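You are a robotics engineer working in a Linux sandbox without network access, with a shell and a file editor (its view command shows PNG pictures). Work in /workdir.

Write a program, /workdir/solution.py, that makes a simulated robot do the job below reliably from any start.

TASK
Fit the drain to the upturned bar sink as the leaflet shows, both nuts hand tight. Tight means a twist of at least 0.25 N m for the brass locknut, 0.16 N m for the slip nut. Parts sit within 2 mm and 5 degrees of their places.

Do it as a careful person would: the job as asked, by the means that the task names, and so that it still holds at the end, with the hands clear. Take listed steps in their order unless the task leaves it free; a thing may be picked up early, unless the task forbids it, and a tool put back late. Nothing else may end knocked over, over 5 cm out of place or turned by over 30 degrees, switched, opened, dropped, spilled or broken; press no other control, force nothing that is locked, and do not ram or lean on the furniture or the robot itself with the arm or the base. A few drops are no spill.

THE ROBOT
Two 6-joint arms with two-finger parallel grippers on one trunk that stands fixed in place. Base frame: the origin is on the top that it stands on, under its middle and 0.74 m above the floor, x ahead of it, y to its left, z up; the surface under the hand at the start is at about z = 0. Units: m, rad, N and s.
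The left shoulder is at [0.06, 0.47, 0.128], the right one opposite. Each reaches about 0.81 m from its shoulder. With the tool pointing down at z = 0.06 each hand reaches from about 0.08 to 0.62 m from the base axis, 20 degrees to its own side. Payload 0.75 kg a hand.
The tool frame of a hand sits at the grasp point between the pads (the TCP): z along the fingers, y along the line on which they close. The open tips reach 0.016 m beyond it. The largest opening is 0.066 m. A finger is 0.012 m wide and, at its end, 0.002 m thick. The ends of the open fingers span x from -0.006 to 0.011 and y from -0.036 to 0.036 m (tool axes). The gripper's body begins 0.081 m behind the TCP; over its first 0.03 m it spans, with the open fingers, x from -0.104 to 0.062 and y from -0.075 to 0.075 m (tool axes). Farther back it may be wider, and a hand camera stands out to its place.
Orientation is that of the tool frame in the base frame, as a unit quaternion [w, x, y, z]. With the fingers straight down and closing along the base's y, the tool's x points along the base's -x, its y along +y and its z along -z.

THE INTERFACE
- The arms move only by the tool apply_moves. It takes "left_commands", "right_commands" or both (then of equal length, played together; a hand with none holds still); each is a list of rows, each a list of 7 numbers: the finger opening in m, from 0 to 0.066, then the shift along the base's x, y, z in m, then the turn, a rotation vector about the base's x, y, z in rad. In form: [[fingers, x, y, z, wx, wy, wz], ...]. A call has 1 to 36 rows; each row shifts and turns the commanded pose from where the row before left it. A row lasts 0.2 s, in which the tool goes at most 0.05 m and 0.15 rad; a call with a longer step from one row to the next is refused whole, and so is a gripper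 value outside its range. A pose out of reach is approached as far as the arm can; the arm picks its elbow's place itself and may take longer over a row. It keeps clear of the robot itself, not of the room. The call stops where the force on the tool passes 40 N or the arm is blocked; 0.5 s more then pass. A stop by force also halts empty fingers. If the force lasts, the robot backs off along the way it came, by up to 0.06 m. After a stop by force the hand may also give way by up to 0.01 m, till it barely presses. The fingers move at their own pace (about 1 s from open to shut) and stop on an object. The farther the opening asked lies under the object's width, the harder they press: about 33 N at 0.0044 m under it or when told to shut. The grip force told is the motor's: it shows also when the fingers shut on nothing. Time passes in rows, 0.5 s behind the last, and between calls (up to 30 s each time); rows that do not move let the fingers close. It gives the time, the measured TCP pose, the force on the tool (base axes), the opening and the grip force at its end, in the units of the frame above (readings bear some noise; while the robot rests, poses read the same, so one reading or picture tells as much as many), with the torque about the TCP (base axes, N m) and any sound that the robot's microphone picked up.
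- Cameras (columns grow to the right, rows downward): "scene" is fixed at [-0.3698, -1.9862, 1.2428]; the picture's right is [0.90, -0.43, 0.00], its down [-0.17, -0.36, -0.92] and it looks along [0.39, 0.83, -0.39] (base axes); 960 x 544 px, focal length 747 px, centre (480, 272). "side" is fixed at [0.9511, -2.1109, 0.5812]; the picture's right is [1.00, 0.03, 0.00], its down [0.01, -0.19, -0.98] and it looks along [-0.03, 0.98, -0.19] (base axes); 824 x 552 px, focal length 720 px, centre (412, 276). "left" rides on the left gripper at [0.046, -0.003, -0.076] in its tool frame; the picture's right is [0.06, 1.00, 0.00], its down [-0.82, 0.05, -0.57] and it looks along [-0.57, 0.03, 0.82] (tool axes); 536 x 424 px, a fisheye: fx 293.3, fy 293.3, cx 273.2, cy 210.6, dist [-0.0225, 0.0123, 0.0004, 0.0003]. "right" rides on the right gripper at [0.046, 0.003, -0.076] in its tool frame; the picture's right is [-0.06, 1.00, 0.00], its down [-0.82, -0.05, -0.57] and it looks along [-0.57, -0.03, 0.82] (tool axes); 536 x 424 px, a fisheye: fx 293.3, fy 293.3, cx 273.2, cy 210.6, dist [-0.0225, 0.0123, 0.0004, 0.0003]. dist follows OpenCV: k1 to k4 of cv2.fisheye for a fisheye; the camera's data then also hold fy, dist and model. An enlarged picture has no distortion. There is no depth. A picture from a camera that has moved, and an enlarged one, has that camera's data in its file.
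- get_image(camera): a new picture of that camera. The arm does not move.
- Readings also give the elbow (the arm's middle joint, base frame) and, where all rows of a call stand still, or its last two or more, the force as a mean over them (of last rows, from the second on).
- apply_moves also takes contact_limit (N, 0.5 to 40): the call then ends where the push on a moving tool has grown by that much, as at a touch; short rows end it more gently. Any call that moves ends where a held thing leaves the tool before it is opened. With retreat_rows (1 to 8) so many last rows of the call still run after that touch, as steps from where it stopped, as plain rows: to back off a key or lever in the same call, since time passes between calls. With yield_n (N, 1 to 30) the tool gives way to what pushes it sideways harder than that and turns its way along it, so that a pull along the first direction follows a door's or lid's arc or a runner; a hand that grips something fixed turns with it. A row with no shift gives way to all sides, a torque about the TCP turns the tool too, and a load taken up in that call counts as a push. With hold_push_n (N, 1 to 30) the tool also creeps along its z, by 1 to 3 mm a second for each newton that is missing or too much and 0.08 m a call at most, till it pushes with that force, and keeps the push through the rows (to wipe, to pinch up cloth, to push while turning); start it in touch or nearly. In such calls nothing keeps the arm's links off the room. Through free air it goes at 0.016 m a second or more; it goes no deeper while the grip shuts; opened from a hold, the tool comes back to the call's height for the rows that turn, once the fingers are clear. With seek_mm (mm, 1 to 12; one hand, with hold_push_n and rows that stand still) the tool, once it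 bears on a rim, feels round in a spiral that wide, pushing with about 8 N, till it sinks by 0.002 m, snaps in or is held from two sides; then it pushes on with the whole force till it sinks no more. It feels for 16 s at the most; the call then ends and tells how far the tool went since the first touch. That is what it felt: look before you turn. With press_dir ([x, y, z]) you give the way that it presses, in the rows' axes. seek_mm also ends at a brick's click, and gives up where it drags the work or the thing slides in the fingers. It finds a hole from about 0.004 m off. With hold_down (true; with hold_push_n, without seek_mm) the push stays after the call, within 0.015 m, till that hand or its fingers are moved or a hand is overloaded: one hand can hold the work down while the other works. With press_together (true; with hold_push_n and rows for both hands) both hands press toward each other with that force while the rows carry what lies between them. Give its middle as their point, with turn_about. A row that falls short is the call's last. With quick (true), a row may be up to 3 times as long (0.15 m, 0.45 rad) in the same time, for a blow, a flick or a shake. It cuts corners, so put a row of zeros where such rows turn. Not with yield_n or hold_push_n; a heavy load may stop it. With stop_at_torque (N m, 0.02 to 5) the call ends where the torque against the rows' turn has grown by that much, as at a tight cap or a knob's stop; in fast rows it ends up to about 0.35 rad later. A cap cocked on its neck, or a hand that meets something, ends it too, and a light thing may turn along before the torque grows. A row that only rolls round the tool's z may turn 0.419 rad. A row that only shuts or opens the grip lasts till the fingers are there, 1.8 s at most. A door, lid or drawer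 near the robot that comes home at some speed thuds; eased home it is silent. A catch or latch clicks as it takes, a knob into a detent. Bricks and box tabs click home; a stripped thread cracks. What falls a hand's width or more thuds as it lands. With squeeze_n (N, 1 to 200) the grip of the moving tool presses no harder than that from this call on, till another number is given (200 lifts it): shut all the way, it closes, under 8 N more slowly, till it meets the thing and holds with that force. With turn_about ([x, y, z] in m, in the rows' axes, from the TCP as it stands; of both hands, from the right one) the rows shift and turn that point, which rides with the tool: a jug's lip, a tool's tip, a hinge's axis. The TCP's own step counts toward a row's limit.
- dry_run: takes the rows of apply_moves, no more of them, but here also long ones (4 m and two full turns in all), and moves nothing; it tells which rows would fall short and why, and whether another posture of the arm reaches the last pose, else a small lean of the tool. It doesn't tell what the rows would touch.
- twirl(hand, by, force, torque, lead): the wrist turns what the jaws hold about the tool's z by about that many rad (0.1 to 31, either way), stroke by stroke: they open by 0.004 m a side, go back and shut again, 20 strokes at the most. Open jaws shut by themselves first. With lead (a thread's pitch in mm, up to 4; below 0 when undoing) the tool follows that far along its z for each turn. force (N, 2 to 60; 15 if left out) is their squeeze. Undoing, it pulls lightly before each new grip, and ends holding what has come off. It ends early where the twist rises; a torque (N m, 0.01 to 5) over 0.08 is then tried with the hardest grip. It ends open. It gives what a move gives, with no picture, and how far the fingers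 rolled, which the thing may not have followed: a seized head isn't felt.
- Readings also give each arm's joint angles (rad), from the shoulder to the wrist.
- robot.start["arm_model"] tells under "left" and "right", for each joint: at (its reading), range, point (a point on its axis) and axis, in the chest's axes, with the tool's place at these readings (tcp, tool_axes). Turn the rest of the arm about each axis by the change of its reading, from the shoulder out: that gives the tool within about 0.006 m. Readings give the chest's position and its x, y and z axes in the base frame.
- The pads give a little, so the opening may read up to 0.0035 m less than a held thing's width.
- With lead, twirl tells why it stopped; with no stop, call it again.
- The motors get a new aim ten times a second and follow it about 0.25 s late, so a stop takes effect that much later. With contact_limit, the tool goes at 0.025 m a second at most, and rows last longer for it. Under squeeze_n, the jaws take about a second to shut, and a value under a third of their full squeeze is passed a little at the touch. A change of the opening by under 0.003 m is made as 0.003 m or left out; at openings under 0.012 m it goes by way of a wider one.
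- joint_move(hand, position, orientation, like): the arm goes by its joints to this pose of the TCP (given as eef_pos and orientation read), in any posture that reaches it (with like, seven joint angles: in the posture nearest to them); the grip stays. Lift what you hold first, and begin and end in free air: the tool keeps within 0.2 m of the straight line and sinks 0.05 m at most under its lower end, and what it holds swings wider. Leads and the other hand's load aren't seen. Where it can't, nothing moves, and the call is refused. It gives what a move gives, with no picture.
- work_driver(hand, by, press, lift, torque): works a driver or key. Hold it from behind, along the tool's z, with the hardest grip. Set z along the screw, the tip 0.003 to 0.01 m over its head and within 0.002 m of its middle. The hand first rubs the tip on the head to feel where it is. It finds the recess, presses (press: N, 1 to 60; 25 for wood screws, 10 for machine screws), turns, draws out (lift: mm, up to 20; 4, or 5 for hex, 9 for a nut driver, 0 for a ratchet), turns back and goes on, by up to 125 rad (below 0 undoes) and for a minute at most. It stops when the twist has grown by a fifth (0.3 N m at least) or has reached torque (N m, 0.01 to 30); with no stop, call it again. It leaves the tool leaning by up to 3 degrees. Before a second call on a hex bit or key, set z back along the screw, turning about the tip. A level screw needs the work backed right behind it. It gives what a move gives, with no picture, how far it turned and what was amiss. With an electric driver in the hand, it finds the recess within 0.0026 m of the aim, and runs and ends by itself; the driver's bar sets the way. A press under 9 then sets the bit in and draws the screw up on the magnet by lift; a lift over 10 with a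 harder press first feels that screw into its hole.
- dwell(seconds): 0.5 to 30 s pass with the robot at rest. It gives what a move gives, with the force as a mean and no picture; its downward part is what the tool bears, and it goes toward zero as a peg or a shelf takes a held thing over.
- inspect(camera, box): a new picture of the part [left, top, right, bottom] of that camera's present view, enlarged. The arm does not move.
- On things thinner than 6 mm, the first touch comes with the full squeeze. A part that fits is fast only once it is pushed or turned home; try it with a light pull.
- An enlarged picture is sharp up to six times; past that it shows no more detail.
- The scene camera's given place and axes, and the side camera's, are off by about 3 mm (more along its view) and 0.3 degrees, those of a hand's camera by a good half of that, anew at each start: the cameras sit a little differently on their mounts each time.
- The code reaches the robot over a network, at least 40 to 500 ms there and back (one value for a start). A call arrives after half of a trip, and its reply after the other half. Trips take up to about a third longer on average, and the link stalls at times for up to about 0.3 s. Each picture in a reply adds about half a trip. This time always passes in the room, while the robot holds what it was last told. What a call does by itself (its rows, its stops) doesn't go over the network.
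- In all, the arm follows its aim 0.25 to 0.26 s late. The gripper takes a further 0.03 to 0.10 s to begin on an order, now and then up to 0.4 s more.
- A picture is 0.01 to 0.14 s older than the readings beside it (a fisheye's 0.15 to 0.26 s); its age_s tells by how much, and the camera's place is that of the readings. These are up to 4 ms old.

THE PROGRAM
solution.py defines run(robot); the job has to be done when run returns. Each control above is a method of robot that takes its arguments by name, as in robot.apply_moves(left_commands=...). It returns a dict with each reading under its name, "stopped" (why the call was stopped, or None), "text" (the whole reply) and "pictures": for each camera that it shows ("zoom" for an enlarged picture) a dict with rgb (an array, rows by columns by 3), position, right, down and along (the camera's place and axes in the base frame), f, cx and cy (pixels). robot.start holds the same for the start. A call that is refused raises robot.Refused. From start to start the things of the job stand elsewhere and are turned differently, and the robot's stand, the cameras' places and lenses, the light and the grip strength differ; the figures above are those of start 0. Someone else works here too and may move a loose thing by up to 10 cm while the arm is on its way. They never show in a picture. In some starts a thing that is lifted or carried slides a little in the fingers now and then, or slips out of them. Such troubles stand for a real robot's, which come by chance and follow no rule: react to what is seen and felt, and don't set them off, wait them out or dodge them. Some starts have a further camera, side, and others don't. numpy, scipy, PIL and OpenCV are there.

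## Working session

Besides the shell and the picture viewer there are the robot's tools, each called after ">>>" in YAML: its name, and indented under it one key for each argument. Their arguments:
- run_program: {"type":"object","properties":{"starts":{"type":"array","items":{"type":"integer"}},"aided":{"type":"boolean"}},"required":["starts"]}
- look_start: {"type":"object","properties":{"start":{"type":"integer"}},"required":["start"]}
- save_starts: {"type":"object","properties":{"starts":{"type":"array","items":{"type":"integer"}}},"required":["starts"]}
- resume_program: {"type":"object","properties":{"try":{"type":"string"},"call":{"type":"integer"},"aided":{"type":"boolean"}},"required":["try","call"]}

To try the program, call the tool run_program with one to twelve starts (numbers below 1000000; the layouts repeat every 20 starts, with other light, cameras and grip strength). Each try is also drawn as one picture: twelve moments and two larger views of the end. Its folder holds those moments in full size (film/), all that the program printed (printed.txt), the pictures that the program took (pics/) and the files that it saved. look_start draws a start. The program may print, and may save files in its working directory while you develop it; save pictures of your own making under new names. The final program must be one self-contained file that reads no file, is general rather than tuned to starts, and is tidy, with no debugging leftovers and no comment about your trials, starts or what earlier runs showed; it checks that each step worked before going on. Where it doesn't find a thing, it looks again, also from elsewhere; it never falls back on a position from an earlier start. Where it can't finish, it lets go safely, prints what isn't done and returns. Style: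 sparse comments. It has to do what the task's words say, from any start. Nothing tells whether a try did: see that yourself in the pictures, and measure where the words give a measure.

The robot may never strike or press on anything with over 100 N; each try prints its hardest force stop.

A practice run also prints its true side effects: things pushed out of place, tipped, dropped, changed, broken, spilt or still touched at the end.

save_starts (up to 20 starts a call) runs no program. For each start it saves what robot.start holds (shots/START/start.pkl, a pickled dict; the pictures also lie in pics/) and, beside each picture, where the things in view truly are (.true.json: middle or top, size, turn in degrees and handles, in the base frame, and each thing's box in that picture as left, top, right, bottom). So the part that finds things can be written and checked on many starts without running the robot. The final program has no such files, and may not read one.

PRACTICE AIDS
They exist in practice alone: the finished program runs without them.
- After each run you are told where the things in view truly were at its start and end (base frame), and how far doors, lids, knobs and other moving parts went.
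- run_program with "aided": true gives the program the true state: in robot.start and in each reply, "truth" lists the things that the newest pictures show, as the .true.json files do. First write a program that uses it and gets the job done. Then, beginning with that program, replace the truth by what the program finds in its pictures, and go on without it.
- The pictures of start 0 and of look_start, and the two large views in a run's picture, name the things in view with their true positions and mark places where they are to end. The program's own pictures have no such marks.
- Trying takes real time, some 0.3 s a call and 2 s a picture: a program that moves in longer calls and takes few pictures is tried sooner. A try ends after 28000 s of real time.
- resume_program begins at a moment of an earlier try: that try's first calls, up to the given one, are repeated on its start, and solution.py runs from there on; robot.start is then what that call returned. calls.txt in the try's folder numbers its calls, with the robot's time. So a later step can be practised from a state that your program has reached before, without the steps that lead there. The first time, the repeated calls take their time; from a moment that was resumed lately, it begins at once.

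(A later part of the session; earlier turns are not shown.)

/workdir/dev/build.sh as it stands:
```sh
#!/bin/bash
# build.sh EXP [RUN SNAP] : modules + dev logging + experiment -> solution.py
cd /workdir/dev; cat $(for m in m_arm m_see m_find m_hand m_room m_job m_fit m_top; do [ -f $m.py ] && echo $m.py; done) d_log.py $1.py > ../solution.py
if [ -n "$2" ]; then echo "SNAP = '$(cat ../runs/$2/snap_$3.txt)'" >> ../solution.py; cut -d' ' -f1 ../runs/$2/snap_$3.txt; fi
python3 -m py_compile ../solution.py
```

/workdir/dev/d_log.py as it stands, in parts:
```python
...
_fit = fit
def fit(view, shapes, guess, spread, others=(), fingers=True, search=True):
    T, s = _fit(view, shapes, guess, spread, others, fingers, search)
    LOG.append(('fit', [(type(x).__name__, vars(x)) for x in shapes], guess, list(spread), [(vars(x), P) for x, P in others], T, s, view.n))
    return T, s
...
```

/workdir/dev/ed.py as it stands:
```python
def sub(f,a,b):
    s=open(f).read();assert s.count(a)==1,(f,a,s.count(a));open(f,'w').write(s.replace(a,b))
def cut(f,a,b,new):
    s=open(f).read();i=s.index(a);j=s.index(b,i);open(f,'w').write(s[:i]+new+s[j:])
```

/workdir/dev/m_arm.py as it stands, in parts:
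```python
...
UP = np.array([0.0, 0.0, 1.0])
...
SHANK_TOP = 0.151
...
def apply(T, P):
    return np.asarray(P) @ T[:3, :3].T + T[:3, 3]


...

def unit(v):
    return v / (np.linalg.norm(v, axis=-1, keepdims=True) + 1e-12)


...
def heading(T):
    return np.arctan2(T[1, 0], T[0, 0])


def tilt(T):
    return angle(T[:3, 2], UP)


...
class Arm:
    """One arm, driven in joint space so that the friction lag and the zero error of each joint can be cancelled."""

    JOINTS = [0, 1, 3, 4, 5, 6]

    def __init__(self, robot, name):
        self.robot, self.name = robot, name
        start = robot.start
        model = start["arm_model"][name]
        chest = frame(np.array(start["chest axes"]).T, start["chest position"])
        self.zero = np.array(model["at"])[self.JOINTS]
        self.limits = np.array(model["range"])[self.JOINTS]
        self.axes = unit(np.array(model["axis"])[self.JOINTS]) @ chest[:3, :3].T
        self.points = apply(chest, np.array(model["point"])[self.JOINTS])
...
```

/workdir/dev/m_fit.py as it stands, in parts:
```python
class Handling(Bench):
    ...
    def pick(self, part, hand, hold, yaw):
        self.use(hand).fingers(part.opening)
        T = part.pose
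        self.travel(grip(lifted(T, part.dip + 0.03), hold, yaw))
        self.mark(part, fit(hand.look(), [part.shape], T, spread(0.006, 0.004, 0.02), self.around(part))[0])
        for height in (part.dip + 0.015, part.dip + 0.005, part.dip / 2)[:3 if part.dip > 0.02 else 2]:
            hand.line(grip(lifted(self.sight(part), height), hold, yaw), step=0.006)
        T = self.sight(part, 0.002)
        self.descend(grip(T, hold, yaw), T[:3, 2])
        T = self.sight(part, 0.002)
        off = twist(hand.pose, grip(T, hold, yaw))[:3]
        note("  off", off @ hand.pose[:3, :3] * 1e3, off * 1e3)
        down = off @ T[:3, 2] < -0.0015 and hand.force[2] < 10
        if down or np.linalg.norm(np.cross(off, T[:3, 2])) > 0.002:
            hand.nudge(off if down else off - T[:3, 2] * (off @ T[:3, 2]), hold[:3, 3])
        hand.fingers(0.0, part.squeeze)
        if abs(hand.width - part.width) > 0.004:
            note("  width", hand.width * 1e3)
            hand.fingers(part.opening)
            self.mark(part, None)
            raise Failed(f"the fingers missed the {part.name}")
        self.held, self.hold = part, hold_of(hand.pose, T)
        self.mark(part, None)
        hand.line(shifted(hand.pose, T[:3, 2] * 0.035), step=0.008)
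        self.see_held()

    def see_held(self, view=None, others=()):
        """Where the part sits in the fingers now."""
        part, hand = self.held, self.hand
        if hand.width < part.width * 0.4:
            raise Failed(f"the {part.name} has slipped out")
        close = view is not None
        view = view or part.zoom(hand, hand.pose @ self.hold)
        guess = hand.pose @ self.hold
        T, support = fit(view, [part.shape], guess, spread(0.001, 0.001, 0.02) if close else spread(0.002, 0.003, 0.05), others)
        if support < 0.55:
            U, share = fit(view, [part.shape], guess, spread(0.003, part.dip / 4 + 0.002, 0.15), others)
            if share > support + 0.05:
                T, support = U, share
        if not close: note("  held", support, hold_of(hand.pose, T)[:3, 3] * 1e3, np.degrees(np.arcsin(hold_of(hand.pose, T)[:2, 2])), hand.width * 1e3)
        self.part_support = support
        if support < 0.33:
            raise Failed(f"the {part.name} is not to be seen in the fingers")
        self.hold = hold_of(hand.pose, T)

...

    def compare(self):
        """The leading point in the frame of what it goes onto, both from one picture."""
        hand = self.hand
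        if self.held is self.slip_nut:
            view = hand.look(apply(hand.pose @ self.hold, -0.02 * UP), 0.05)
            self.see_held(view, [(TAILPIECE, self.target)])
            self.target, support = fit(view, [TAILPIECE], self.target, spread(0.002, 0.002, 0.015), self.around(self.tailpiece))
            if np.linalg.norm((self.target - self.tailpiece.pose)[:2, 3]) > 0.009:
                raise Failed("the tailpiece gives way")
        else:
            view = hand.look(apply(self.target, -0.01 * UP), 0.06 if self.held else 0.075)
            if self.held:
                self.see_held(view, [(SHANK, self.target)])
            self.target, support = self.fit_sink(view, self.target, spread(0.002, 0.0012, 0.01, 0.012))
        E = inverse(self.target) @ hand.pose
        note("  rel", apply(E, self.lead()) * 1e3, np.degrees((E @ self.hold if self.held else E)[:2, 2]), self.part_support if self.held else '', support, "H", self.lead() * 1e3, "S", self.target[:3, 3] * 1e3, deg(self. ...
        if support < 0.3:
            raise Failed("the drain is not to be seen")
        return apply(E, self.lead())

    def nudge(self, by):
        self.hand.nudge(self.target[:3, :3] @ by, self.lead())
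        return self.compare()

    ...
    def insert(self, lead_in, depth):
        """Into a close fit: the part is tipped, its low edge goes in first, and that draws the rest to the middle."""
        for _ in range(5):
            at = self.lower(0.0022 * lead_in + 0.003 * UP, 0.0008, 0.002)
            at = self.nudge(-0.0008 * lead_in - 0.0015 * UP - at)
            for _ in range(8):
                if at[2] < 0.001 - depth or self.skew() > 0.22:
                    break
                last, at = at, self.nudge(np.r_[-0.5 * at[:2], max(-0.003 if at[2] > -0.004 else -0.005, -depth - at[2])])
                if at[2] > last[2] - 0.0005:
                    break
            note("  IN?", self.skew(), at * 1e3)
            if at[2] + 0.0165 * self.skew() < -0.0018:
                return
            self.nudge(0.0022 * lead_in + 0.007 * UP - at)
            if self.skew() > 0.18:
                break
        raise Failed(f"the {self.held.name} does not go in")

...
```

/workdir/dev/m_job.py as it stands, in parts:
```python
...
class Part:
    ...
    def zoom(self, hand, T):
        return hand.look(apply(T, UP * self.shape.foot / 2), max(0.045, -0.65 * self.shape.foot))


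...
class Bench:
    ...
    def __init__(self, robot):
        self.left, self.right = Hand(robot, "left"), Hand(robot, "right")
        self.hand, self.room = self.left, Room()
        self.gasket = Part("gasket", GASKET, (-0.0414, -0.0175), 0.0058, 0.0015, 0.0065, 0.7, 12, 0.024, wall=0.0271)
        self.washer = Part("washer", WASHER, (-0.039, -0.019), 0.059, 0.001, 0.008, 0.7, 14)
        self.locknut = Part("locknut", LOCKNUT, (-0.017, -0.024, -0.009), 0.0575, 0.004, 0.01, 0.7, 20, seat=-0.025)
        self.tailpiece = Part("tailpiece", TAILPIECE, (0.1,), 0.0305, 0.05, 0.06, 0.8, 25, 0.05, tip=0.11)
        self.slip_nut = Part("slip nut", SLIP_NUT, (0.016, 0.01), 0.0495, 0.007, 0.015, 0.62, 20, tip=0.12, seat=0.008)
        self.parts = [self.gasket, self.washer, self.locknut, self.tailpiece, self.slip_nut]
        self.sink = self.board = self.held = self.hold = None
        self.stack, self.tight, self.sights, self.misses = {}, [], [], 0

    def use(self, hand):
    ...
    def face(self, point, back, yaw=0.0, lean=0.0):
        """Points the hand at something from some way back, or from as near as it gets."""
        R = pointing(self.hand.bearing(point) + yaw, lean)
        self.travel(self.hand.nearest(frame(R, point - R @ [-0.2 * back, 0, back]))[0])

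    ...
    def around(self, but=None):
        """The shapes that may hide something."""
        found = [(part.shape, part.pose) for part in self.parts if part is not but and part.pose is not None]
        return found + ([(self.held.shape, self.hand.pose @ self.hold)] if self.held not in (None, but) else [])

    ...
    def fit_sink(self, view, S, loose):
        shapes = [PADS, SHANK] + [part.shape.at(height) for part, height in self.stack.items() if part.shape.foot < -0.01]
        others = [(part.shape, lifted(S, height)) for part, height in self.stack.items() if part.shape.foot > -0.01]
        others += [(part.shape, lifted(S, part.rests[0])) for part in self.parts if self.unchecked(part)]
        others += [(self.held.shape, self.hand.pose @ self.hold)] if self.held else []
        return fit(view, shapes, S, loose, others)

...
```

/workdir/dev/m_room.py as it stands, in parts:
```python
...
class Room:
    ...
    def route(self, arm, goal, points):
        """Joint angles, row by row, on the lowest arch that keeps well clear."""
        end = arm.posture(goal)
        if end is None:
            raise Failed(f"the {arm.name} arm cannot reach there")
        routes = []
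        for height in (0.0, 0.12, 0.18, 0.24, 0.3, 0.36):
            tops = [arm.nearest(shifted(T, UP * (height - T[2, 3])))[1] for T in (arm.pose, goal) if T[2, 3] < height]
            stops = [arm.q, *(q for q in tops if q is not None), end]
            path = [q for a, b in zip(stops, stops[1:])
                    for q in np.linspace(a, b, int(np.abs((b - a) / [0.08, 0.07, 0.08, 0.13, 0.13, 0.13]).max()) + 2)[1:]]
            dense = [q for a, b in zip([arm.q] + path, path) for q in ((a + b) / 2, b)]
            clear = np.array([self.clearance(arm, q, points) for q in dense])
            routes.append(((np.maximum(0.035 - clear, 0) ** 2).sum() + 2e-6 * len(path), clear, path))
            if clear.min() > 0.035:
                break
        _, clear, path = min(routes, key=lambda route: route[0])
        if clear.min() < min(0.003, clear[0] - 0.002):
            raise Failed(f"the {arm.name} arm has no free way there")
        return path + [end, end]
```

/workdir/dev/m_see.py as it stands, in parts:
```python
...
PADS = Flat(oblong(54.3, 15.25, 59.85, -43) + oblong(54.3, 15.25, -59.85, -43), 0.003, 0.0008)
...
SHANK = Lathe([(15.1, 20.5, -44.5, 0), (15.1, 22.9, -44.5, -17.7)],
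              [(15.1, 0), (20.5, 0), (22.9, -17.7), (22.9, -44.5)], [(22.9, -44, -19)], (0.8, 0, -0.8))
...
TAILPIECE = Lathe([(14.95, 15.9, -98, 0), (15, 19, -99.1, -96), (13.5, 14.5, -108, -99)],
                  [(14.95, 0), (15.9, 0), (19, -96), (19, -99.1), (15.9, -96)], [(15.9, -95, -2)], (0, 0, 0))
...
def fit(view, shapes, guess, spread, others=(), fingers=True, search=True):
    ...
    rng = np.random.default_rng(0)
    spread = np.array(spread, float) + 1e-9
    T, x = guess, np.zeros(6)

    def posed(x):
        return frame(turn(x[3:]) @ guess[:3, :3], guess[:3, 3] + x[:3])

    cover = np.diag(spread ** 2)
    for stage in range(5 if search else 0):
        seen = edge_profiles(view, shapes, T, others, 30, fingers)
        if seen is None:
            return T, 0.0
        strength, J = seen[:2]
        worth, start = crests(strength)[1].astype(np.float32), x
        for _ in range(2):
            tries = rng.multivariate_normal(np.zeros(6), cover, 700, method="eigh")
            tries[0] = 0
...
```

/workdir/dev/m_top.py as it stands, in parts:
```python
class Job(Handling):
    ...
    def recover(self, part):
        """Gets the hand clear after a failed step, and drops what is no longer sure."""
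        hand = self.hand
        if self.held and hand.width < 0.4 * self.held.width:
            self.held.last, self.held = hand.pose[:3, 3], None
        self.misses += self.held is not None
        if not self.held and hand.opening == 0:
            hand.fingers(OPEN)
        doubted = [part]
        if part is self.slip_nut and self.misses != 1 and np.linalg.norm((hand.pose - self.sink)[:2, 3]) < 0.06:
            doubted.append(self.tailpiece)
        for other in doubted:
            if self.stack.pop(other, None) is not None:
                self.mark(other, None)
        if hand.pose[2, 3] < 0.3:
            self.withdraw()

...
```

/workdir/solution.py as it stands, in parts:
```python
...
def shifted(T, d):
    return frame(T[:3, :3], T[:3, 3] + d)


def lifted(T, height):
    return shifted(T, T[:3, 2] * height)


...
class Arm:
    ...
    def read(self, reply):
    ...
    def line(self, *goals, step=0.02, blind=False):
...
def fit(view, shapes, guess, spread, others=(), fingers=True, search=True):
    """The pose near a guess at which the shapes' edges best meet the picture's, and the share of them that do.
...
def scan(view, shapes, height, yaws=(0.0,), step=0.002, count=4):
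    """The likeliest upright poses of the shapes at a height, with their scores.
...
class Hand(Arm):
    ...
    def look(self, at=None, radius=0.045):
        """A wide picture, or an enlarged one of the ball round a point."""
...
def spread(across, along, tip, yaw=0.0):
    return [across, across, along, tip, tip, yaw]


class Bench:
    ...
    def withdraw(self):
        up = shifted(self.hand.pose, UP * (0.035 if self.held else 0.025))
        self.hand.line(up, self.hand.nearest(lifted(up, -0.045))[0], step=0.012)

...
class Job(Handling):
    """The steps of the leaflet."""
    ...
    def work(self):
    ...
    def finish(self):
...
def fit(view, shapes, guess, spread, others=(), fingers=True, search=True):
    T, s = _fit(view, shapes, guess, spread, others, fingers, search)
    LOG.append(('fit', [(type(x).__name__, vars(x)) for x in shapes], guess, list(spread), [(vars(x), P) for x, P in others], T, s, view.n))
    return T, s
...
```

```bash
cd /workdir/dev; mkdir -p bak3; cp m_*.py bak3/; python3 - <<'E'
from ed import *
sub('m_fit.py','''            U, share = fit(view, [part.shape], guess, spread(0.003, part.dip / 4 + 0.002, 0.15), others)
            if share > support + 0.05:
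                T, support = U, share
''','''            for slid in np.arange(0, part.inset, 0.02):
                U, share = fit(view, [part.shape], lifted(guess, -slid), spread(0.003, part.dip / 4 + 0.002, 0.15), others)
                if share > support + 0.05:
                    T, support = U, share
''')
sub('m_fit.py','''        hand.line(shifted(hand.pose, T[:3, 2] * 0.035), step=0.008)
        self.see_held()
''','''        hand.line(shifted(hand.pose, T[:3, 2] * 0.035), step=0.008)
        self.see_held()
        if (hand.pose @ self.hold)[2, 3] < T[2, 3] + 0.02:
            self.withdraw()
''')
E
cat > final.py <<'E'
import re
head='''"""Fits gasket, washer, locknut, tailpiece and slip nut to an upturned bar sink and does both nuts up hand tight.

Everything is measured with the hand cameras: the edges of each known shape are fitted to the picture, and a held
part is guided by where it is seen relative to the drain in the same picture.
"""

'''
src=''.join(open(f'/workdir/dev/{m}.py').read() for m in 'm_arm m_see m_find m_hand m_room m_job m_fit m_top'.split())
out=[l for l in src.split('\n') if not re.match(r'\s*(note\(|snapshot\(|if not close: note\(|self\.part_support|self\.last_misfit)',l)]
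tail='''

def run(robot):
    job = Job(robot)
    job.work()
    job.finish()
'''
open('/workdir/solution.py','w').write(head+'\n'.join(out)+tail)
E
python3 final.py; python3 -m py_compile ../solution.py; python3 -m pyflakes ../solution.py; wc ../solution.py; awk 'length>120{print FNR": "length}' ../solution.py; grep -nE "note|snapshot|TRUTH|truth|pickle|open\(" ../solution.py; grep -n "search=\|search)" ../solution.py
```

```text
 1474  8446 68704 ../solution.py
702: 122
829: 122
842: 126
849: 121
882: 125
885: 132
962: 122
1104: 128
1107: 123
1138: 128
1183: 122
1208: 136
1248: 125
1260: 128
1300:        """Sights the drain and a nut on it, and notes how far down the nut has come."""
497:def fit(view, shapes, guess, spread, others=(), fingers=True, search=True):
python3.13: No module named pyflakes
```

```bash
cd /workdir/dev; awk 'length>120{print FNR": "$0}' ../solution.py; python3 - <<'E'
import ast,collections
src=open('/workdir/solution.py').read();t=ast.parse(src)
loads=collections.Counter(n.id for n in ast.walk(t) if isinstance(n,ast.Name) and isinstance(n.ctx,ast.Load))
attrs=collections.Counter(n.attr for n in ast.walk(t) if isinstance(n,ast.Attribute) and isinstance(n.ctx,ast.Load))
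for n in ast.walk(t):
    if isinstance(n,(ast.FunctionDef,ast.ClassDef)) and not loads[n.name] and not attrs[n.name] and n.name!='__init__': print('unused def',n.name)
    if isinstance(n,ast.Attribute) and isinstance(n.ctx,ast.Store) and not attrs[n.attr]: print('unused attr',n.attr,n.lineno)
    if isinstance(n,(ast.Import,ast.ImportFrom)):
        for a in n.names:
            if not loads[a.asname or a.name]: print('unused import',a.name)
    if isinstance(n,ast.FunctionDef):
        l={x.id for x in ast.walk(n) if isinstance(x,ast.Name) and isinstance(x.ctx,ast.Load)}
        s={x.id for x in ast.walk(n) if isinstance(x,ast.Name) and isinstance(x.ctx,ast.Store)}|{a.arg for a in n.args.args}
        if s-l-{'_','self'}: print('unused local',n.name,s-l-{'_','self'})
for n in t.body:
    if isinstance(n,ast.Assign):
        for x in n.targets:
            if not loads[x.id]: print('unused const',x.id)
E
```

```text
702:                     for q in np.linspace(a, b, int(np.abs((b - a) / [0.08, 0.07, 0.08, 0.13, 0.13, 0.13]).max()) + 2)[1:]]
829:         shapes = [PADS, SHANK] + [part.shape.at(height) for part, height in self.stack.items() if part.shape.foot < -0.01]
842:             for by, (T, _) in product((0, 0.35, -0.35, 0.7, -0.7, 1.05, -1.05, 1.5), scan(view, [SHANK], SHANK_TOP, count=3)):
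849:             S, support = self.fit_sink(self.hand.look(apply(S, -0.03 * UP), 0.09), S, spread(0.002, 0.002, 0.015, 0.015))
882:             return np.r_[(np.array(errors) / ([0.001] * 3 + [0.007] * 3)).ravel(), x[:12] / np.tile([0.025] * 5 + [0.08], 2)]
885:         x = least_squares(misfit, np.r_[self.left.bias, self.right.bias, known[:2, 3], heading(known)], loss="soft_l1", f_scale=2).x
962:             taken = any(np.linalg.norm((other.pose - T)[:2, 3]) < 0.025 for other in self.parts if other.pose is not None)
1104:         T, support = fit(view, [part.shape], guess, spread(0.001, 0.001, 0.02) if close else spread(0.002, 0.003, 0.05), others)
1107:                 U, share = fit(view, [part.shape], lifted(guess, -slid), spread(0.003, part.dip / 4 + 0.002, 0.15), others)
1138:             self.target, support = fit(view, [TAILPIECE], self.target, spread(0.002, 0.002, 0.015), self.around(self.tailpiece))
1183:                 last, at = at, self.nudge(np.r_[-0.5 * at[:2], max(-0.003 if at[2] > -0.004 else -0.005, -depth - at[2])])
1208:             self.target = fit(hand.look(), [TAILPIECE], self.tailpiece.pose, spread(0.004, 0.003, 0.03), self.around(self.tailpiece))[0]
1248:         fits = [fit(view, [part.shape], S @ E, spread(0.0015, 0.003, 0.1) if tilt(E) else spread(0.001, 0.003, 0.04), others)
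1260:             self.face(apply(self.sink, UP * middle), 0.11, yaw, 0.7 if self.tailpiece in self.stack and middle < 0.02 else 0.55)
unused local fit {'stage'}
unused def run
```

```bash
cd /workdir/dev; python3 - <<'E'
from ed import *
sub('m_room.py','''            path = [q for a, b in zip(stops, stops[1:])
                    for q in np.linspace(a, b, int(np.abs((b - a) / [0.08, 0.07, 0.08, 0.13, 0.13, 0.13]).max()) + 2)[1:]]
''','''            path = [q for a, b in zip(stops, stops[1:])
                    for q in np.linspace(a, b, int(np.abs((b - a) / arm.PACE).max()) + 2)[1:]]
''')
sub('m_arm.py','''    JOINTS = [0, 1, 3, 4, 5, 6]
''','''    JOINTS = [0, 1, 3, 4, 5, 6]
    PACE = [0.08, 0.07, 0.08, 0.13, 0.13, 0.13]
''')
sub('m_see.py','others=(), fingers=True, search=True):','others=(), fingers=True):')
sub('m_see.py','for stage in range(5 if search else 0):','for _ in range(5):')
sub('d_log.py','''def fit(view, shapes, guess, spread, others=(), fingers=True, search=True):
    T, s = _fit(view, shapes, guess, spread, others, fingers, search)''','''def fit(view, shapes, guess, spread, others=(), fingers=True):
    T, s = _fit(view, shapes, guess, spread, others, fingers)''')
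sub('m_job.py','''        shapes = [PADS, SHANK] + [part.shape.at(height) for part, height in self.stack.items() if part.shape.foot < -0.01]
        others = [(part.shape, lifted(S, height)) for part, height in self.stack.items() if part.shape.foot > -0.01]
''','''        shapes = [PADS, SHANK] + [part.shape.at(z) for part, z in self.stack.items() if part.shape.foot < -0.01]
        others = [(part.shape, lifted(S, z)) for part, z in self.stack.items() if part.shape.foot > -0.01]
''')
sub('m_job.py','''            for by, (T, _) in product((0, 0.35, -0.35, 0.7, -0.7, 1.05, -1.05, 1.5), scan(view, [SHANK], SHANK_TOP, count=3)):
''','''            shanks = scan(view, [SHANK], SHANK_TOP, count=3)
            for by, (T, _) in product((0, 0.35, -0.35, 0.7, -0.7, 1.05, -1.05, 1.5), shanks):
''')
sub('m_job.py','''            S, support = self.fit_sink(self.hand.look(apply(S, -0.03 * UP), 0.09), S, spread(0.002, 0.002, 0.015, 0.015))
''','''            close = self.hand.look(apply(S, -0.03 * UP), 0.09)
            S, support = self.fit_sink(close, S, spread(0.002, 0.002, 0.015, 0.015))
''')
sub('m_job.py','''            return np.r_[(np.array(errors) / ([0.001] * 3 + [0.007] * 3)).ravel(), x[:12] / np.tile([0.025] * 5 + [0.08], 2)]
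''','''            errors = np.array(errors) / ([0.001] * 3 + [0.007] * 3)
            return np.r_[errors.ravel(), x[:12] / np.tile([0.025] * 5 + [0.08], 2)]
''')
sub('m_job.py','''        x = least_squares(misfit, np.r_[self.left.bias, self.right.bias, known[:2, 3], heading(known)], loss="soft_l1", f_scale=2).x
''','''        x = np.r_[self.left.bias, self.right.bias, known[:2, 3], heading(known)]
        x = least_squares(misfit, x, loss="soft_l1", f_scale=2).x
''')
sub('m_job.py','''            taken = any(np.linalg.norm((other.pose - T)[:2, 3]) < 0.025 for other in self.parts if other.pose is not None)
''','''            taken = any(apart(other.pose, T) < 0.025 for other in self.parts if other.pose is not None)
''')
sub('m_arm.py','''def unit(v):
''','''def apart(A, B):
    """How far apart two poses are, seen from above."""
    return np.linalg.norm((A - B)[:2, 3])


def unit(v):
''')
sub('m_fit.py','if np.linalg.norm((self.target - self.tailpiece.pose)[:2, 3]) > 0.009:','if apart(self.target, self.tailpiece.pose) > 0.009:')
sub('m_top.py','np.linalg.norm((hand.pose - self.sink)[:2, 3]) < 0.06','apart(hand.pose, self.sink) < 0.06')
sub('m_fit.py','''        view = view or part.zoom(hand, hand.pose @ self.hold)
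        guess = hand.pose @ self.hold
        T, support = fit(view, [part.shape], guess, spread(0.001, 0.001, 0.02) if close else spread(0.002, 0.003, 0.05), others)
        if support < 0.55:
            for slid in np.arange(0, part.inset, 0.02):
                U, share = fit(view, [part.shape], lifted(guess, -slid), spread(0.003, part.dip / 4 + 0.002, 0.15), others)
''','''        loose = spread(0.001, 0.001, 0.02) if close else spread(0.002, 0.003, 0.05)
        view = view or part.zoom(hand, hand.pose @ self.hold)
        guess = hand.pose @ self.hold
        T, support = fit(view, [part.shape], guess, loose, others)
        if support < 0.55:
            loose = spread(0.003, part.dip / 4 + 0.002, 0.15)
            for slid in np.arange(0, part.inset, 0.02):
                U, share = fit(view, [part.shape], lifted(guess, -slid), loose, others)
''')
sub('m_fit.py','''        close = view is not None
        loose = spread(0.001, 0.001, 0.02) if close else spread(0.002, 0.003, 0.05)
''','''        close = view is not None
        loose = spread(0.001, 0.001, 0.02) if view else spread(0.002, 0.003, 0.05)
''')
sub('m_fit.py','''            self.target, support = fit(view, [TAILPIECE], self.target, spread(0.002, 0.002, 0.015), self.around(self.tailpiece))
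''','''            self.target, support = self.fit_tube(view, self.target, spread(0.002, 0.002, 0.015))
''')
sub('m_fit.py','''            self.target = fit(hand.look(), [TAILPIECE], self.tailpiece.pose, spread(0.004, 0.003, 0.03), self.around(self.tailpiece))[0]
''','''            self.target = self.fit_tube(hand.look(), self.tailpiece.pose, spread(0.004, 0.003, 0.03))[0]
''')
sub('m_fit.py','''    def compare(self):
''','''    def fit_tube(self, view, T, loose):
        return fit(view, [TAILPIECE], T, loose, self.around(self.tailpiece))

    def compare(self):
''')
sub('m_fit.py','''                last, at = at, self.nudge(np.r_[-0.5 * at[:2], max(-0.003 if at[2] > -0.004 else -0.005, -depth - at[2])])
''','''                down = min(0.003 if at[2] > -0.004 else 0.005, depth + at[2])
                last, at = at, self.nudge(np.r_[-0.5 * at[:2], -down])
''')
sub('m_top.py','''        fits = [fit(view, [part.shape], S @ E, spread(0.0015, 0.003, 0.1) if tilt(E) else spread(0.001, 0.003, 0.04), others)
                for E in guesses]
''','''        flat, cocked = spread(0.001, 0.003, 0.04), spread(0.0015, 0.003, 0.1)
        fits = [fit(view, [part.shape], S @ E, cocked if tilt(E) else flat, others) for E in guesses]
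''')
sub('m_top.py','''            self.face(apply(self.sink, UP * middle), 0.11, yaw, 0.7 if self.tailpiece in self.stack and middle < 0.02 else 0.55)
''','''            lean = 0.7 if self.tailpiece in self.stack and middle < 0.02 else 0.55
            self.face(apply(self.sink, UP * middle), 0.11, yaw, lean)
''')
sub('m_top.py','"""Sights the drain and a nut on it, and notes how far down the nut has come."""','"""Sights the drain and a nut on it, and keeps how far down the nut has come."""')
sub('m_job.py','''        self.sink = self.board = self.held = self.hold = None
        self.stack, self.tight, self.sights, self.misses = {}, [], [], 0
''','''        self.sink = self.board = self.target = self.held = self.hold = None
        self.stack = {}  # the parts on the drain, each with its height
        self.tight, self.sights, self.misses = [], [], 0
''')
sub('final.py',r"self\.part_support|self\.last_misfit)",r"self\.part_support|self\.last_misfit|close = view is not None)")
E
python3 final.py; python3 -m py_compile ../solution.py; awk 'length>120{print FNR": "$0}' ../solution.py; grep -nE "note|snapshot|TRUTH|truth|pickle|open\(| close" ../solution.py; cp ../solution.py bak3/final_a.py
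```

```text
732:    tip: float = 0.0  # how far it is tipped to start it into a close fit
857:            close = self.hand.look(apply(S, -0.03 * UP), 0.09)
977:            close = part.zoom(self.hand, T)
978:            T, support = self.refit(part, close, T, 0.002, 0.004)
1191:        """Into a close fit: the part is tipped, its low edge goes in first, and that draws the rest to the middle."""
```

>>> run_program:
  starts: [100,101,102,103,104,105,106,107,108,109,110,111]
  aided: false

```text
start 100: the program ran to its end; ended at 1185 s after 659 calls; force stops 0; side effects: none; picture: runs/069_start100/film.png
truly, at the start (base frame, m): drain gasket middle [0.285, -0.182, 0.023], turned -87.0 degrees; friction washer middle [0.289, -0.278, 0.022], turned -87.0 degrees; flanged tailpiece middle [0.46, -0.223, 0.058], turned -87.0 degrees; brass locknut middle [0.4, -0.145, 0.019], turned 95.0 degrees; slip nut middle [0.434, -0.305, 0.022], turned -133.0 degrees; drain parts board middle [0.37, -0.227, 0.01], turned -87.0 degrees; sink drain leaflet middle [0.628, -0.242, 0.133], turned -90.0 degrees; upturned bar sink middle [0.352, 0.04, 0.076], turned -90.0 degrees
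truly, at the end (base frame, m): drain gasket middle [0.343, 0.047, 0.107], turned -116.0 degrees; friction washer middle [0.344, 0.048, 0.111], turned -47.0 degrees; flanged tailpiece middle [0.344, 0.047, 0.197], turned -58.0 degrees; brass locknut middle [0.344, 0.047, 0.119], turned 72.0 degrees; slip nut middle [0.344, 0.047, 0.149], turned -83.0 degrees; drain parts board middle [0.369, -0.227, 0.01], turned -87.0 degrees; sink drain leaflet middle [0.628, -0.242, 0.133], turned -90.0 degrees
Trying again: the slip nut does not go in.

start 101: the program ran to its end; ended at 1056 s after 576 calls; force stops 0; side effects: none; picture: runs/069_start101/film.png
truly, at the start (base frame, m): drain gasket middle [0.107, -0.115, 0.023], turned -91.0 degrees; friction washer middle [0.105, -0.211, 0.022], turned -91.0 degrees; flanged tailpiece middle [0.279, -0.166, 0.058], turned -91.0 degrees; brass locknut middle [0.289, -0.098, 0.019], turned 178.0 degrees; slip nut middle [0.181, -0.236, 0.022], turned -80.0 degrees; sink drain leaflet middle [0.469, -0.214, 0.133], turned -91.0 degrees; drain parts board middle [0.189, -0.164, 0.01], turned -91.0 degrees
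truly, at the end (base frame, m): drain gasket middle [0.203, 0.091, 0.107], turned -96.0 degrees; friction washer middle [0.203, 0.092, 0.111], turned -38.0 degrees; flanged tailpiece middle [0.202, 0.091, 0.197], turned -59.0 degrees; brass locknut middle [0.202, 0.091, 0.119], turned 152.0 degrees; slip nut middle [0.202, 0.091, 0.149], turned -21.0 degrees; sink drain leaflet middle [0.469, -0.214, 0.133], turned -91.0 degrees; drain parts board middle [0.189, -0.164, 0.01], turned -91.0 degrees
Trying again: the slip nut is not where it was.

start 102: the program ran to its end; ended at 808 s after 567 calls; force stops 0; side effects: none; picture: runs/069_start102/film.png
truly, at the start (base frame, m): drain gasket middle [0.117, -0.133, 0.023], turned -87.0 degrees; friction washer middle [0.123, -0.228, 0.022], turned -87.0 degrees; flanged tailpiece middle [0.292, -0.17, 0.058], turned -87.0 degrees; brass locknut middle [0.322, -0.098, 0.019], turned -96.0 degrees; slip nut middle [0.265, -0.25, 0.022], turned 81.0 degrees; sink drain leaflet middle [0.472, -0.2, 0.133], turned -90.0 degrees; drain parts board middle [0.203, -0.176, 0.01], turned -87.0 degrees
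truly, at the end (base frame, m): drain gasket middle [0.201, 0.092, 0.107], turned -101.0 degrees; friction washer middle [0.201, 0.09, 0.111], turned -29.0 degrees; flanged tailpiece middle [0.202, 0.091, 0.197], turned -55.0 degrees; brass locknut middle [0.202, 0.091, 0.119], turned -127.0 degrees; slip nut middle [0.202, 0.091, 0.149], turned 155.0 degrees; sink drain leaflet middle [0.472, -0.2, 0.133], turned -90.0 degrees; drain parts board middle [0.202, -0.177, 0.01], turned -87.0 degrees

start 103: the program ran to its end; ended at 912 s after 617 calls; force stops 0; side effects: none; picture: runs/069_start103/film.png
truly, at the start (base frame, m): drain gasket middle [0.194, -0.105, 0.023], turned -78.0 degrees; friction washer middle [0.213, -0.199, 0.022], turned -78.0 degrees; flanged tailpiece middle [0.373, -0.116, 0.058], turned -78.0 degrees; brass locknut middle [0.372, -0.044, 0.019], turned 84.0 degrees; slip nut middle [0.314, -0.216, 0.022], turned 168.0 degrees; upturned bar sink middle [0.302, 0.14, 0.076], turned -90.0 degrees; drain parts board middle [0.285, -0.135, 0.01], turned -78.0 degrees; sink drain leaflet middle [0.546, -0.107, 0.133], turned -91.0 degrees
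truly, at the end (base frame, m): drain gasket middle [0.298, 0.144, 0.107], turned -65.0 degrees; friction washer middle [0.299, 0.146, 0.111], turned -37.0 degrees; flanged tailpiece middle [0.298, 0.145, 0.197], turned -68.0 degrees; brass locknut middle [0.298, 0.145, 0.119], turned 74.0 degrees; slip nut middle [0.298, 0.145, 0.149], turned 170.0 degrees; upturned bar sink middle [0.298, 0.145, 0.076], turned -91.0 degrees; drain parts board middle [0.285, -0.134, 0.01], turned -78.0 degrees
Trying again: the slip nut is not where it was.

start 104: the program ran to its end; ended at 1049 s after 741 calls; force stops 0; side effects: none; picture: runs/069_start104/film.png
truly, at the start (base frame, m): drain gasket middle [0.172, -0.156, 0.023], turned -92.0 degrees; friction washer middle [0.169, -0.252, 0.022], turned -92.0 degrees; flanged tailpiece middle [0.344, -0.21, 0.058], turned -92.0 degrees; brass locknut middle [0.25, -0.193, 0.019], turned -102.0 degrees; slip nut middle [0.325, -0.282, 0.022], turned -61.0 degrees; drain parts board middle [0.254, -0.207, 0.01], turned -92.0 degrees; sink drain leaflet middle [0.505, -0.14, 0.133], turned -91.0 degrees
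truly, at the end (base frame, m): drain gasket middle [0.251, 0.043, 0.107], turned -103.0 degrees; friction washer middle [0.252, 0.042, 0.111], turned -36.0 degrees; flanged tailpiece middle [0.352, -0.116, 0.027], turned -54.0 degrees; brass locknut middle [0.251, 0.042, 0.119], turned -74.0 degrees; slip nut middle [0.324, -0.283, 0.022], turned -62.0 degrees; drain parts board middle [0.253, -0.208, 0.01], turned -92.0 degrees; sink drain leaflet middle [0.505, -0.14, 0.133], turned -91.0 degrees
Trying again: the tailpiece sits badly in the fingers.
Trying again: the tailpiece sits badly in the fingers.
Trying again: the right arm was stopped in row 8 (right hand): the held thing left the tool; the commanded pose is now the measured one.
Trying again: the tailpiece is not to be seen.
Trying again: the tailpiece is not to be seen.
Trying again: the tailpiece is not to be seen.
Not done: the tailpiece is not fitted.
Not done: the slip nut is not fitted.

start 105: the program ran to its end; ended at 1109 s after 667 calls; force stops 0; side effects: none; picture: runs/069_start105/film.png
truly, at the start (base frame, m): drain gasket middle [0.126, -0.092, 0.023], turned -85.0 degrees; friction washer middle [0.135, -0.187, 0.022], turned -85.0 degrees; flanged tailpiece middle [0.303, -0.124, 0.058], turned -85.0 degrees; brass locknut middle [0.201, -0.069, 0.019], turned -4.0 degrees; slip nut middle [0.319, -0.229, 0.018], turned 13.0 degrees; sink drain leaflet middle [0.47, -0.151, 0.133], turned -89.0 degrees; drain parts board middle [0.213, -0.132, 0.01], turned -85.0 degrees; screen panel middle [0.71, 0.37, 0.149], turned -90.0 degrees
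truly, at the end (base frame, m): drain gasket middle [0.202, 0.141, 0.107], turned -113.0 degrees; friction washer middle [0.202, 0.143, 0.111], turned -35.0 degrees; flanged tailpiece middle [0.202, 0.142, 0.197], turned -86.0 degrees; brass locknut middle [0.202, 0.142, 0.119], turned 34.0 degrees; slip nut middle [0.202, 0.142, 0.149], turned -83.0 degrees; upturned bar sink middle [0.202, 0.142, 0.076], turned -90.0 degrees; sink drain leaflet middle [0.47, -0.151, 0.133], turned -89.0 degrees; screen panel middle [0.71, 0.37, 0.149], turned -90.0 degrees
Trying again: the slip nut is not to be seen in the fingers.

start 106: the program ran to its end; ended at 1040 s after 774 calls; force stops 0; side effects: none; picture: runs/069_start106/film.png
truly, at the start (base frame, m): drain gasket middle [0.219, -0.072, 0.023], turned -90.0 degrees; friction washer middle [0.219, -0.168, 0.022], turned -90.0 degrees; flanged tailpiece middle [0.392, -0.12, 0.058], turned -90.0 degrees; brass locknut middle [0.322, -0.048, 0.019], turned 104.0 degrees; slip nut middle [0.31, -0.194, 0.022], turned -109.0 degrees; upturned bar sink middle [0.302, 0.14, 0.076], turned -90.0 degrees; drain parts board middle [0.302, -0.12, 0.01], turned -90.0 degrees; sink drain leaflet middle [0.561, -0.127, 0.133], turned -86.0 degrees
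truly, at the end (base frame, m): drain gasket middle [0.301, 0.143, 0.107], turned -67.0 degrees; friction washer middle [0.3, 0.143, 0.111], turned -34.0 degrees; flanged tailpiece middle [0.3, 0.143, 0.197], turned -73.0 degrees; brass locknut middle [0.3, 0.142, 0.119], turned 119.0 degrees; slip nut middle [0.3, 0.142, 0.149], turned -158.0 degrees; upturned bar sink middle [0.3, 0.142, 0.076], turned -90.0 degrees; drain parts board middle [0.302, -0.12, 0.01], turned -90.0 degrees
Trying again: the locknut is not where it was.
Trying again: the tailpiece does not go in.
Trying again: the slip nut does not go in.

start 107: the program ran to its end; ended at 1215 s after 749 calls; force stops 0; side effects: none; picture: runs/069_start107/film.png
truly, at the start (base frame, m): drain gasket middle [0.212, -0.069, 0.023], turned -86.0 degrees; friction washer middle [0.218, -0.165, 0.022], turned -86.0 degrees; flanged tailpiece middle [0.388, -0.106, 0.058], turned -86.0 degrees; brass locknut middle [0.31, -0.062, 0.019], turned -86.0 degrees; slip nut middle [0.369, -0.212, 0.018], turned -27.0 degrees; upturned bar sink middle [0.302, 0.14, 0.076], turned -90.0 degrees; sink drain leaflet middle [0.564, -0.183, 0.133], turned -86.0 degrees; drain parts board middle [0.298, -0.111, 0.01], turned -86.0 degrees
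truly, at the end (base frame, m): drain gasket middle [0.3, 0.144, 0.107], turned -55.0 degrees; friction washer middle [0.299, 0.143, 0.111], turned -45.0 degrees; flanged tailpiece middle [0.299, 0.144, 0.197], turned -51.0 degrees; brass locknut middle [0.299, 0.144, 0.119], turned -69.0 degrees; slip nut middle [0.299, 0.144, 0.149], turned -21.0 degrees; upturned bar sink middle [0.299, 0.144, 0.076], turned -90.0 degrees; sink drain leaflet middle [0.564, -0.183, 0.133], turned -86.0 degrees
Trying again: the sink was lost from view.
Trying again: the sink was lost from view.

start 108: the program ran to its end; ended at 1186 s after 777 calls; force stops 0; side effects: none; picture: runs/069_start108/film.png
truly, at the start (base frame, m): drain gasket middle [0.17, -0.113, 0.023], turned -92.0 degrees; friction washer middle [0.166, -0.209, 0.022], turned -92.0 degrees; flanged tailpiece middle [0.341, -0.169, 0.058], turned -92.0 degrees; brass locknut middle [0.37, -0.261, 0.015], turned -15.0 degrees; slip nut middle [0.37, -0.095, 0.022], turned 117.0 degrees; sink drain leaflet middle [0.522, -0.2, 0.133], turned -90.0 degrees; drain parts board middle [0.251, -0.165, 0.01], turned -92.0 degrees
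truly, at the end (base frame, m): drain gasket middle [0.253, 0.091, 0.107], turned -72.0 degrees; friction washer middle [0.252, 0.091, 0.111], turned -44.0 degrees; flanged tailpiece middle [0.252, 0.092, 0.197], turned -59.0 degrees; brass locknut middle [0.252, 0.091, 0.119], turned 51.0 degrees; slip nut middle [0.252, 0.091, 0.149], turned 152.0 degrees; sink drain leaflet middle [0.522, -0.2, 0.133], turned -90.0 degrees; drain parts board middle [0.251, -0.166, 0.01], turned -93.0 degrees
Trying again: the right hand does not get down to its place.

start 109: the program ran to its end; ended at 965 s after 643 calls; force stops 0; side effects: none; picture: runs/069_start109/film.png
truly, at the start (base frame, m): drain gasket middle [0.183, -0.079, 0.023], turned -88.0 degrees; friction washer middle [0.185, -0.175, 0.022], turned -88.0 degrees; flanged tailpiece middle [0.357, -0.122, 0.058], turned -88.0 degrees; brass locknut middle [0.271, -0.05, 0.019], turned 171.0 degrees; slip nut middle [0.288, -0.196, 0.022], turned -174.0 degrees; upturned bar sink middle [0.252, 0.14, 0.076], turned -90.0 degrees; sink drain leaflet middle [0.531, -0.111, 0.133], turned -90.0 degrees; drain parts board middle [0.267, -0.125, 0.01], turned -88.0 degrees
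truly, at the end (base frame, m): drain gasket middle [0.252, 0.142, 0.107], turned -58.0 degrees; friction washer middle [0.252, 0.143, 0.111], turned -34.0 degrees; flanged tailpiece middle [0.252, 0.142, 0.197], turned -78.0 degrees; brass locknut middle [0.251, 0.142, 0.119], turned -128.0 degrees; slip nut middle [0.251, 0.142, 0.149], turned 163.0 degrees; upturned bar sink middle [0.251, 0.142, 0.076], turned -90.0 degrees; drain parts board middle [0.268, -0.124, 0.01], turned -88.0 degrees

start 110: the program ran to its end; ended at 1115 s after 666 calls; force stops 0; side effects: none; picture: runs/069_start110/film.png
truly, at the start (base frame, m): drain gasket middle [0.269, -0.122, 0.023], turned -90.0 degrees; friction washer middle [0.269, -0.218, 0.022], turned -90.0 degrees; flanged tailpiece middle [0.442, -0.17, 0.058], turned -90.0 degrees; brass locknut middle [0.367, -0.122, 0.019], turned -90.0 degrees; slip nut middle [0.451, -0.244, 0.022], turned 120.0 degrees; upturned bar sink middle [0.352, 0.09, 0.076], turned -90.0 degrees; drain parts board middle [0.352, -0.17, 0.01], turned -90.0 degrees; sink drain leaflet middle [0.622, -0.17, 0.133], turned -87.0 degrees
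truly, at the end (base frame, m): drain gasket middle [0.346, 0.095, 0.107], turned -46.0 degrees; friction washer middle [0.346, 0.097, 0.111], turned -43.0 degrees; flanged tailpiece middle [0.346, 0.096, 0.197], turned -57.0 degrees; brass locknut middle [0.346, 0.096, 0.119], turned -61.0 degrees; slip nut middle [0.346, 0.096, 0.149], turned 32.0 degrees; drain parts board middle [0.352, -0.177, 0.01], turned -92.0 degrees; upturned bar sink middle [0.346, 0.096, 0.076], turned -90.0 degrees

start 111: the program ran to its end; ended at 1082 s after 618 calls; force stops 0; side effects: none; picture: runs/069_start111/film.png
truly, at the start (base frame, m): drain gasket middle [0.169, -0.122, 0.023], turned -90.0 degrees; friction washer middle [0.169, -0.218, 0.022], turned -90.0 degrees; flanged tailpiece middle [0.342, -0.17, 0.058], turned -90.0 degrees; brass locknut middle [0.282, -0.089, 0.019], turned -12.0 degrees; slip nut middle [0.284, -0.26, 0.022], turned 178.0 degrees; sink drain leaflet middle [0.511, -0.201, 0.133], turned -92.0 degrees; drain parts board middle [0.252, -0.17, 0.01], turned -90.0 degrees
truly, at the end (base frame, m): drain gasket middle [0.252, 0.09, 0.107], turned -57.0 degrees; friction washer middle [0.252, 0.092, 0.111], turned -38.0 degrees; flanged tailpiece middle [0.252, 0.091, 0.197], turned -62.0 degrees; brass locknut middle [0.252, 0.091, 0.119], turned -13.0 degrees; slip nut middle [0.252, 0.091, 0.149], turned -161.0 degrees; sink drain leaflet middle [0.511, -0.201, 0.133], turned -92.0 degrees; drain parts board middle [0.253, -0.171, 0.01], turned -90.0 degrees; upturned bar sink middle [0.252, 0.091, 0.076], turned -90.0 degrees
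Trying again: the locknut is not where it was.
Trying again: the slip nut sits badly in the fingers.
Trying again: the slip nut sits badly in the fingers.
```

```bash
cd /workdir; ls runs | tail -15; ls runs/069_start104 | head; cat runs/069_start104/printed.txt; cmp solution.py dev/bak3/final_a.py && echo same; grep -n "left the tool" runs/069_start104/calls.txt | cut -c1-200; sed -n 1,3p runs/069_start104/calls.txt | cut -c1-250
```

```text
068_start38
068_start39
068_start43
069_start100
069_start101
069_start102
069_start103
069_start104
069_start105
069_start106
069_start107
069_start108
069_start109
069_start110
069_start111
calls.txt
film
film.png
pics
printed.txt
solution.py
Trying again: the tailpiece sits badly in the fingers.
Trying again: the tailpiece sits badly in the fingers.
Trying again: the right arm was stopped in row 8 (right hand): the held thing left the tool; the commanded pose is now the measured one.
Trying again: the tailpiece is not to be seen.
Trying again: the tailpiece is not to be seen.
Trying again: the tailpiece is not to be seen.
Not done: the tailpiece is not fitted.
Not done: the slip nut is not fitted.
same
1 0.2 s get_image
2 3.2 s apply_moves
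3 3.5 s get_image
```

View /workdir/runs/069_start104/film.png

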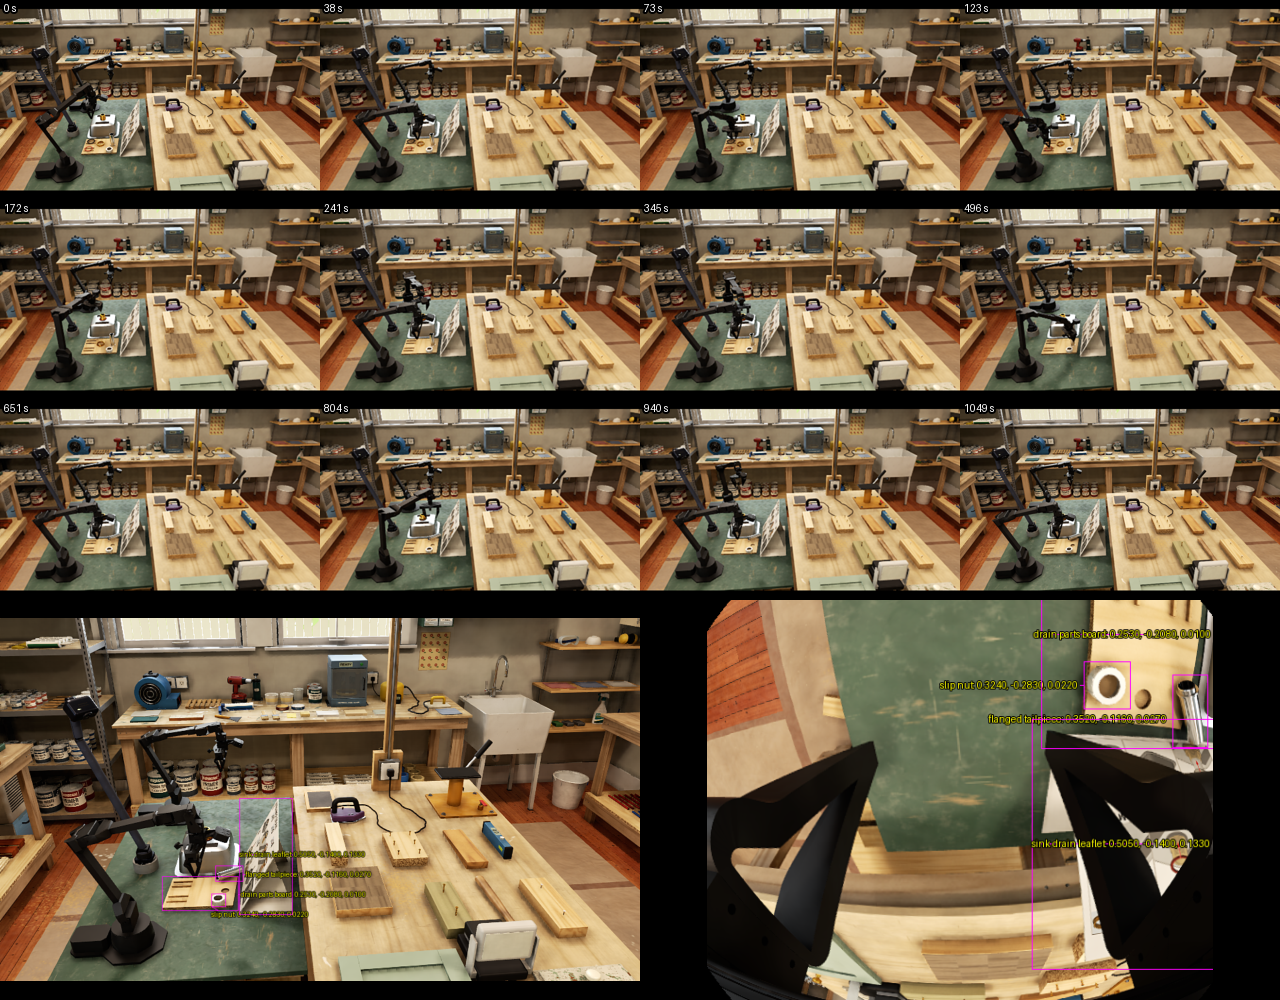

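```bash
cd /workdir/dev; ./build.sh full; echo built
```

```text
built
```

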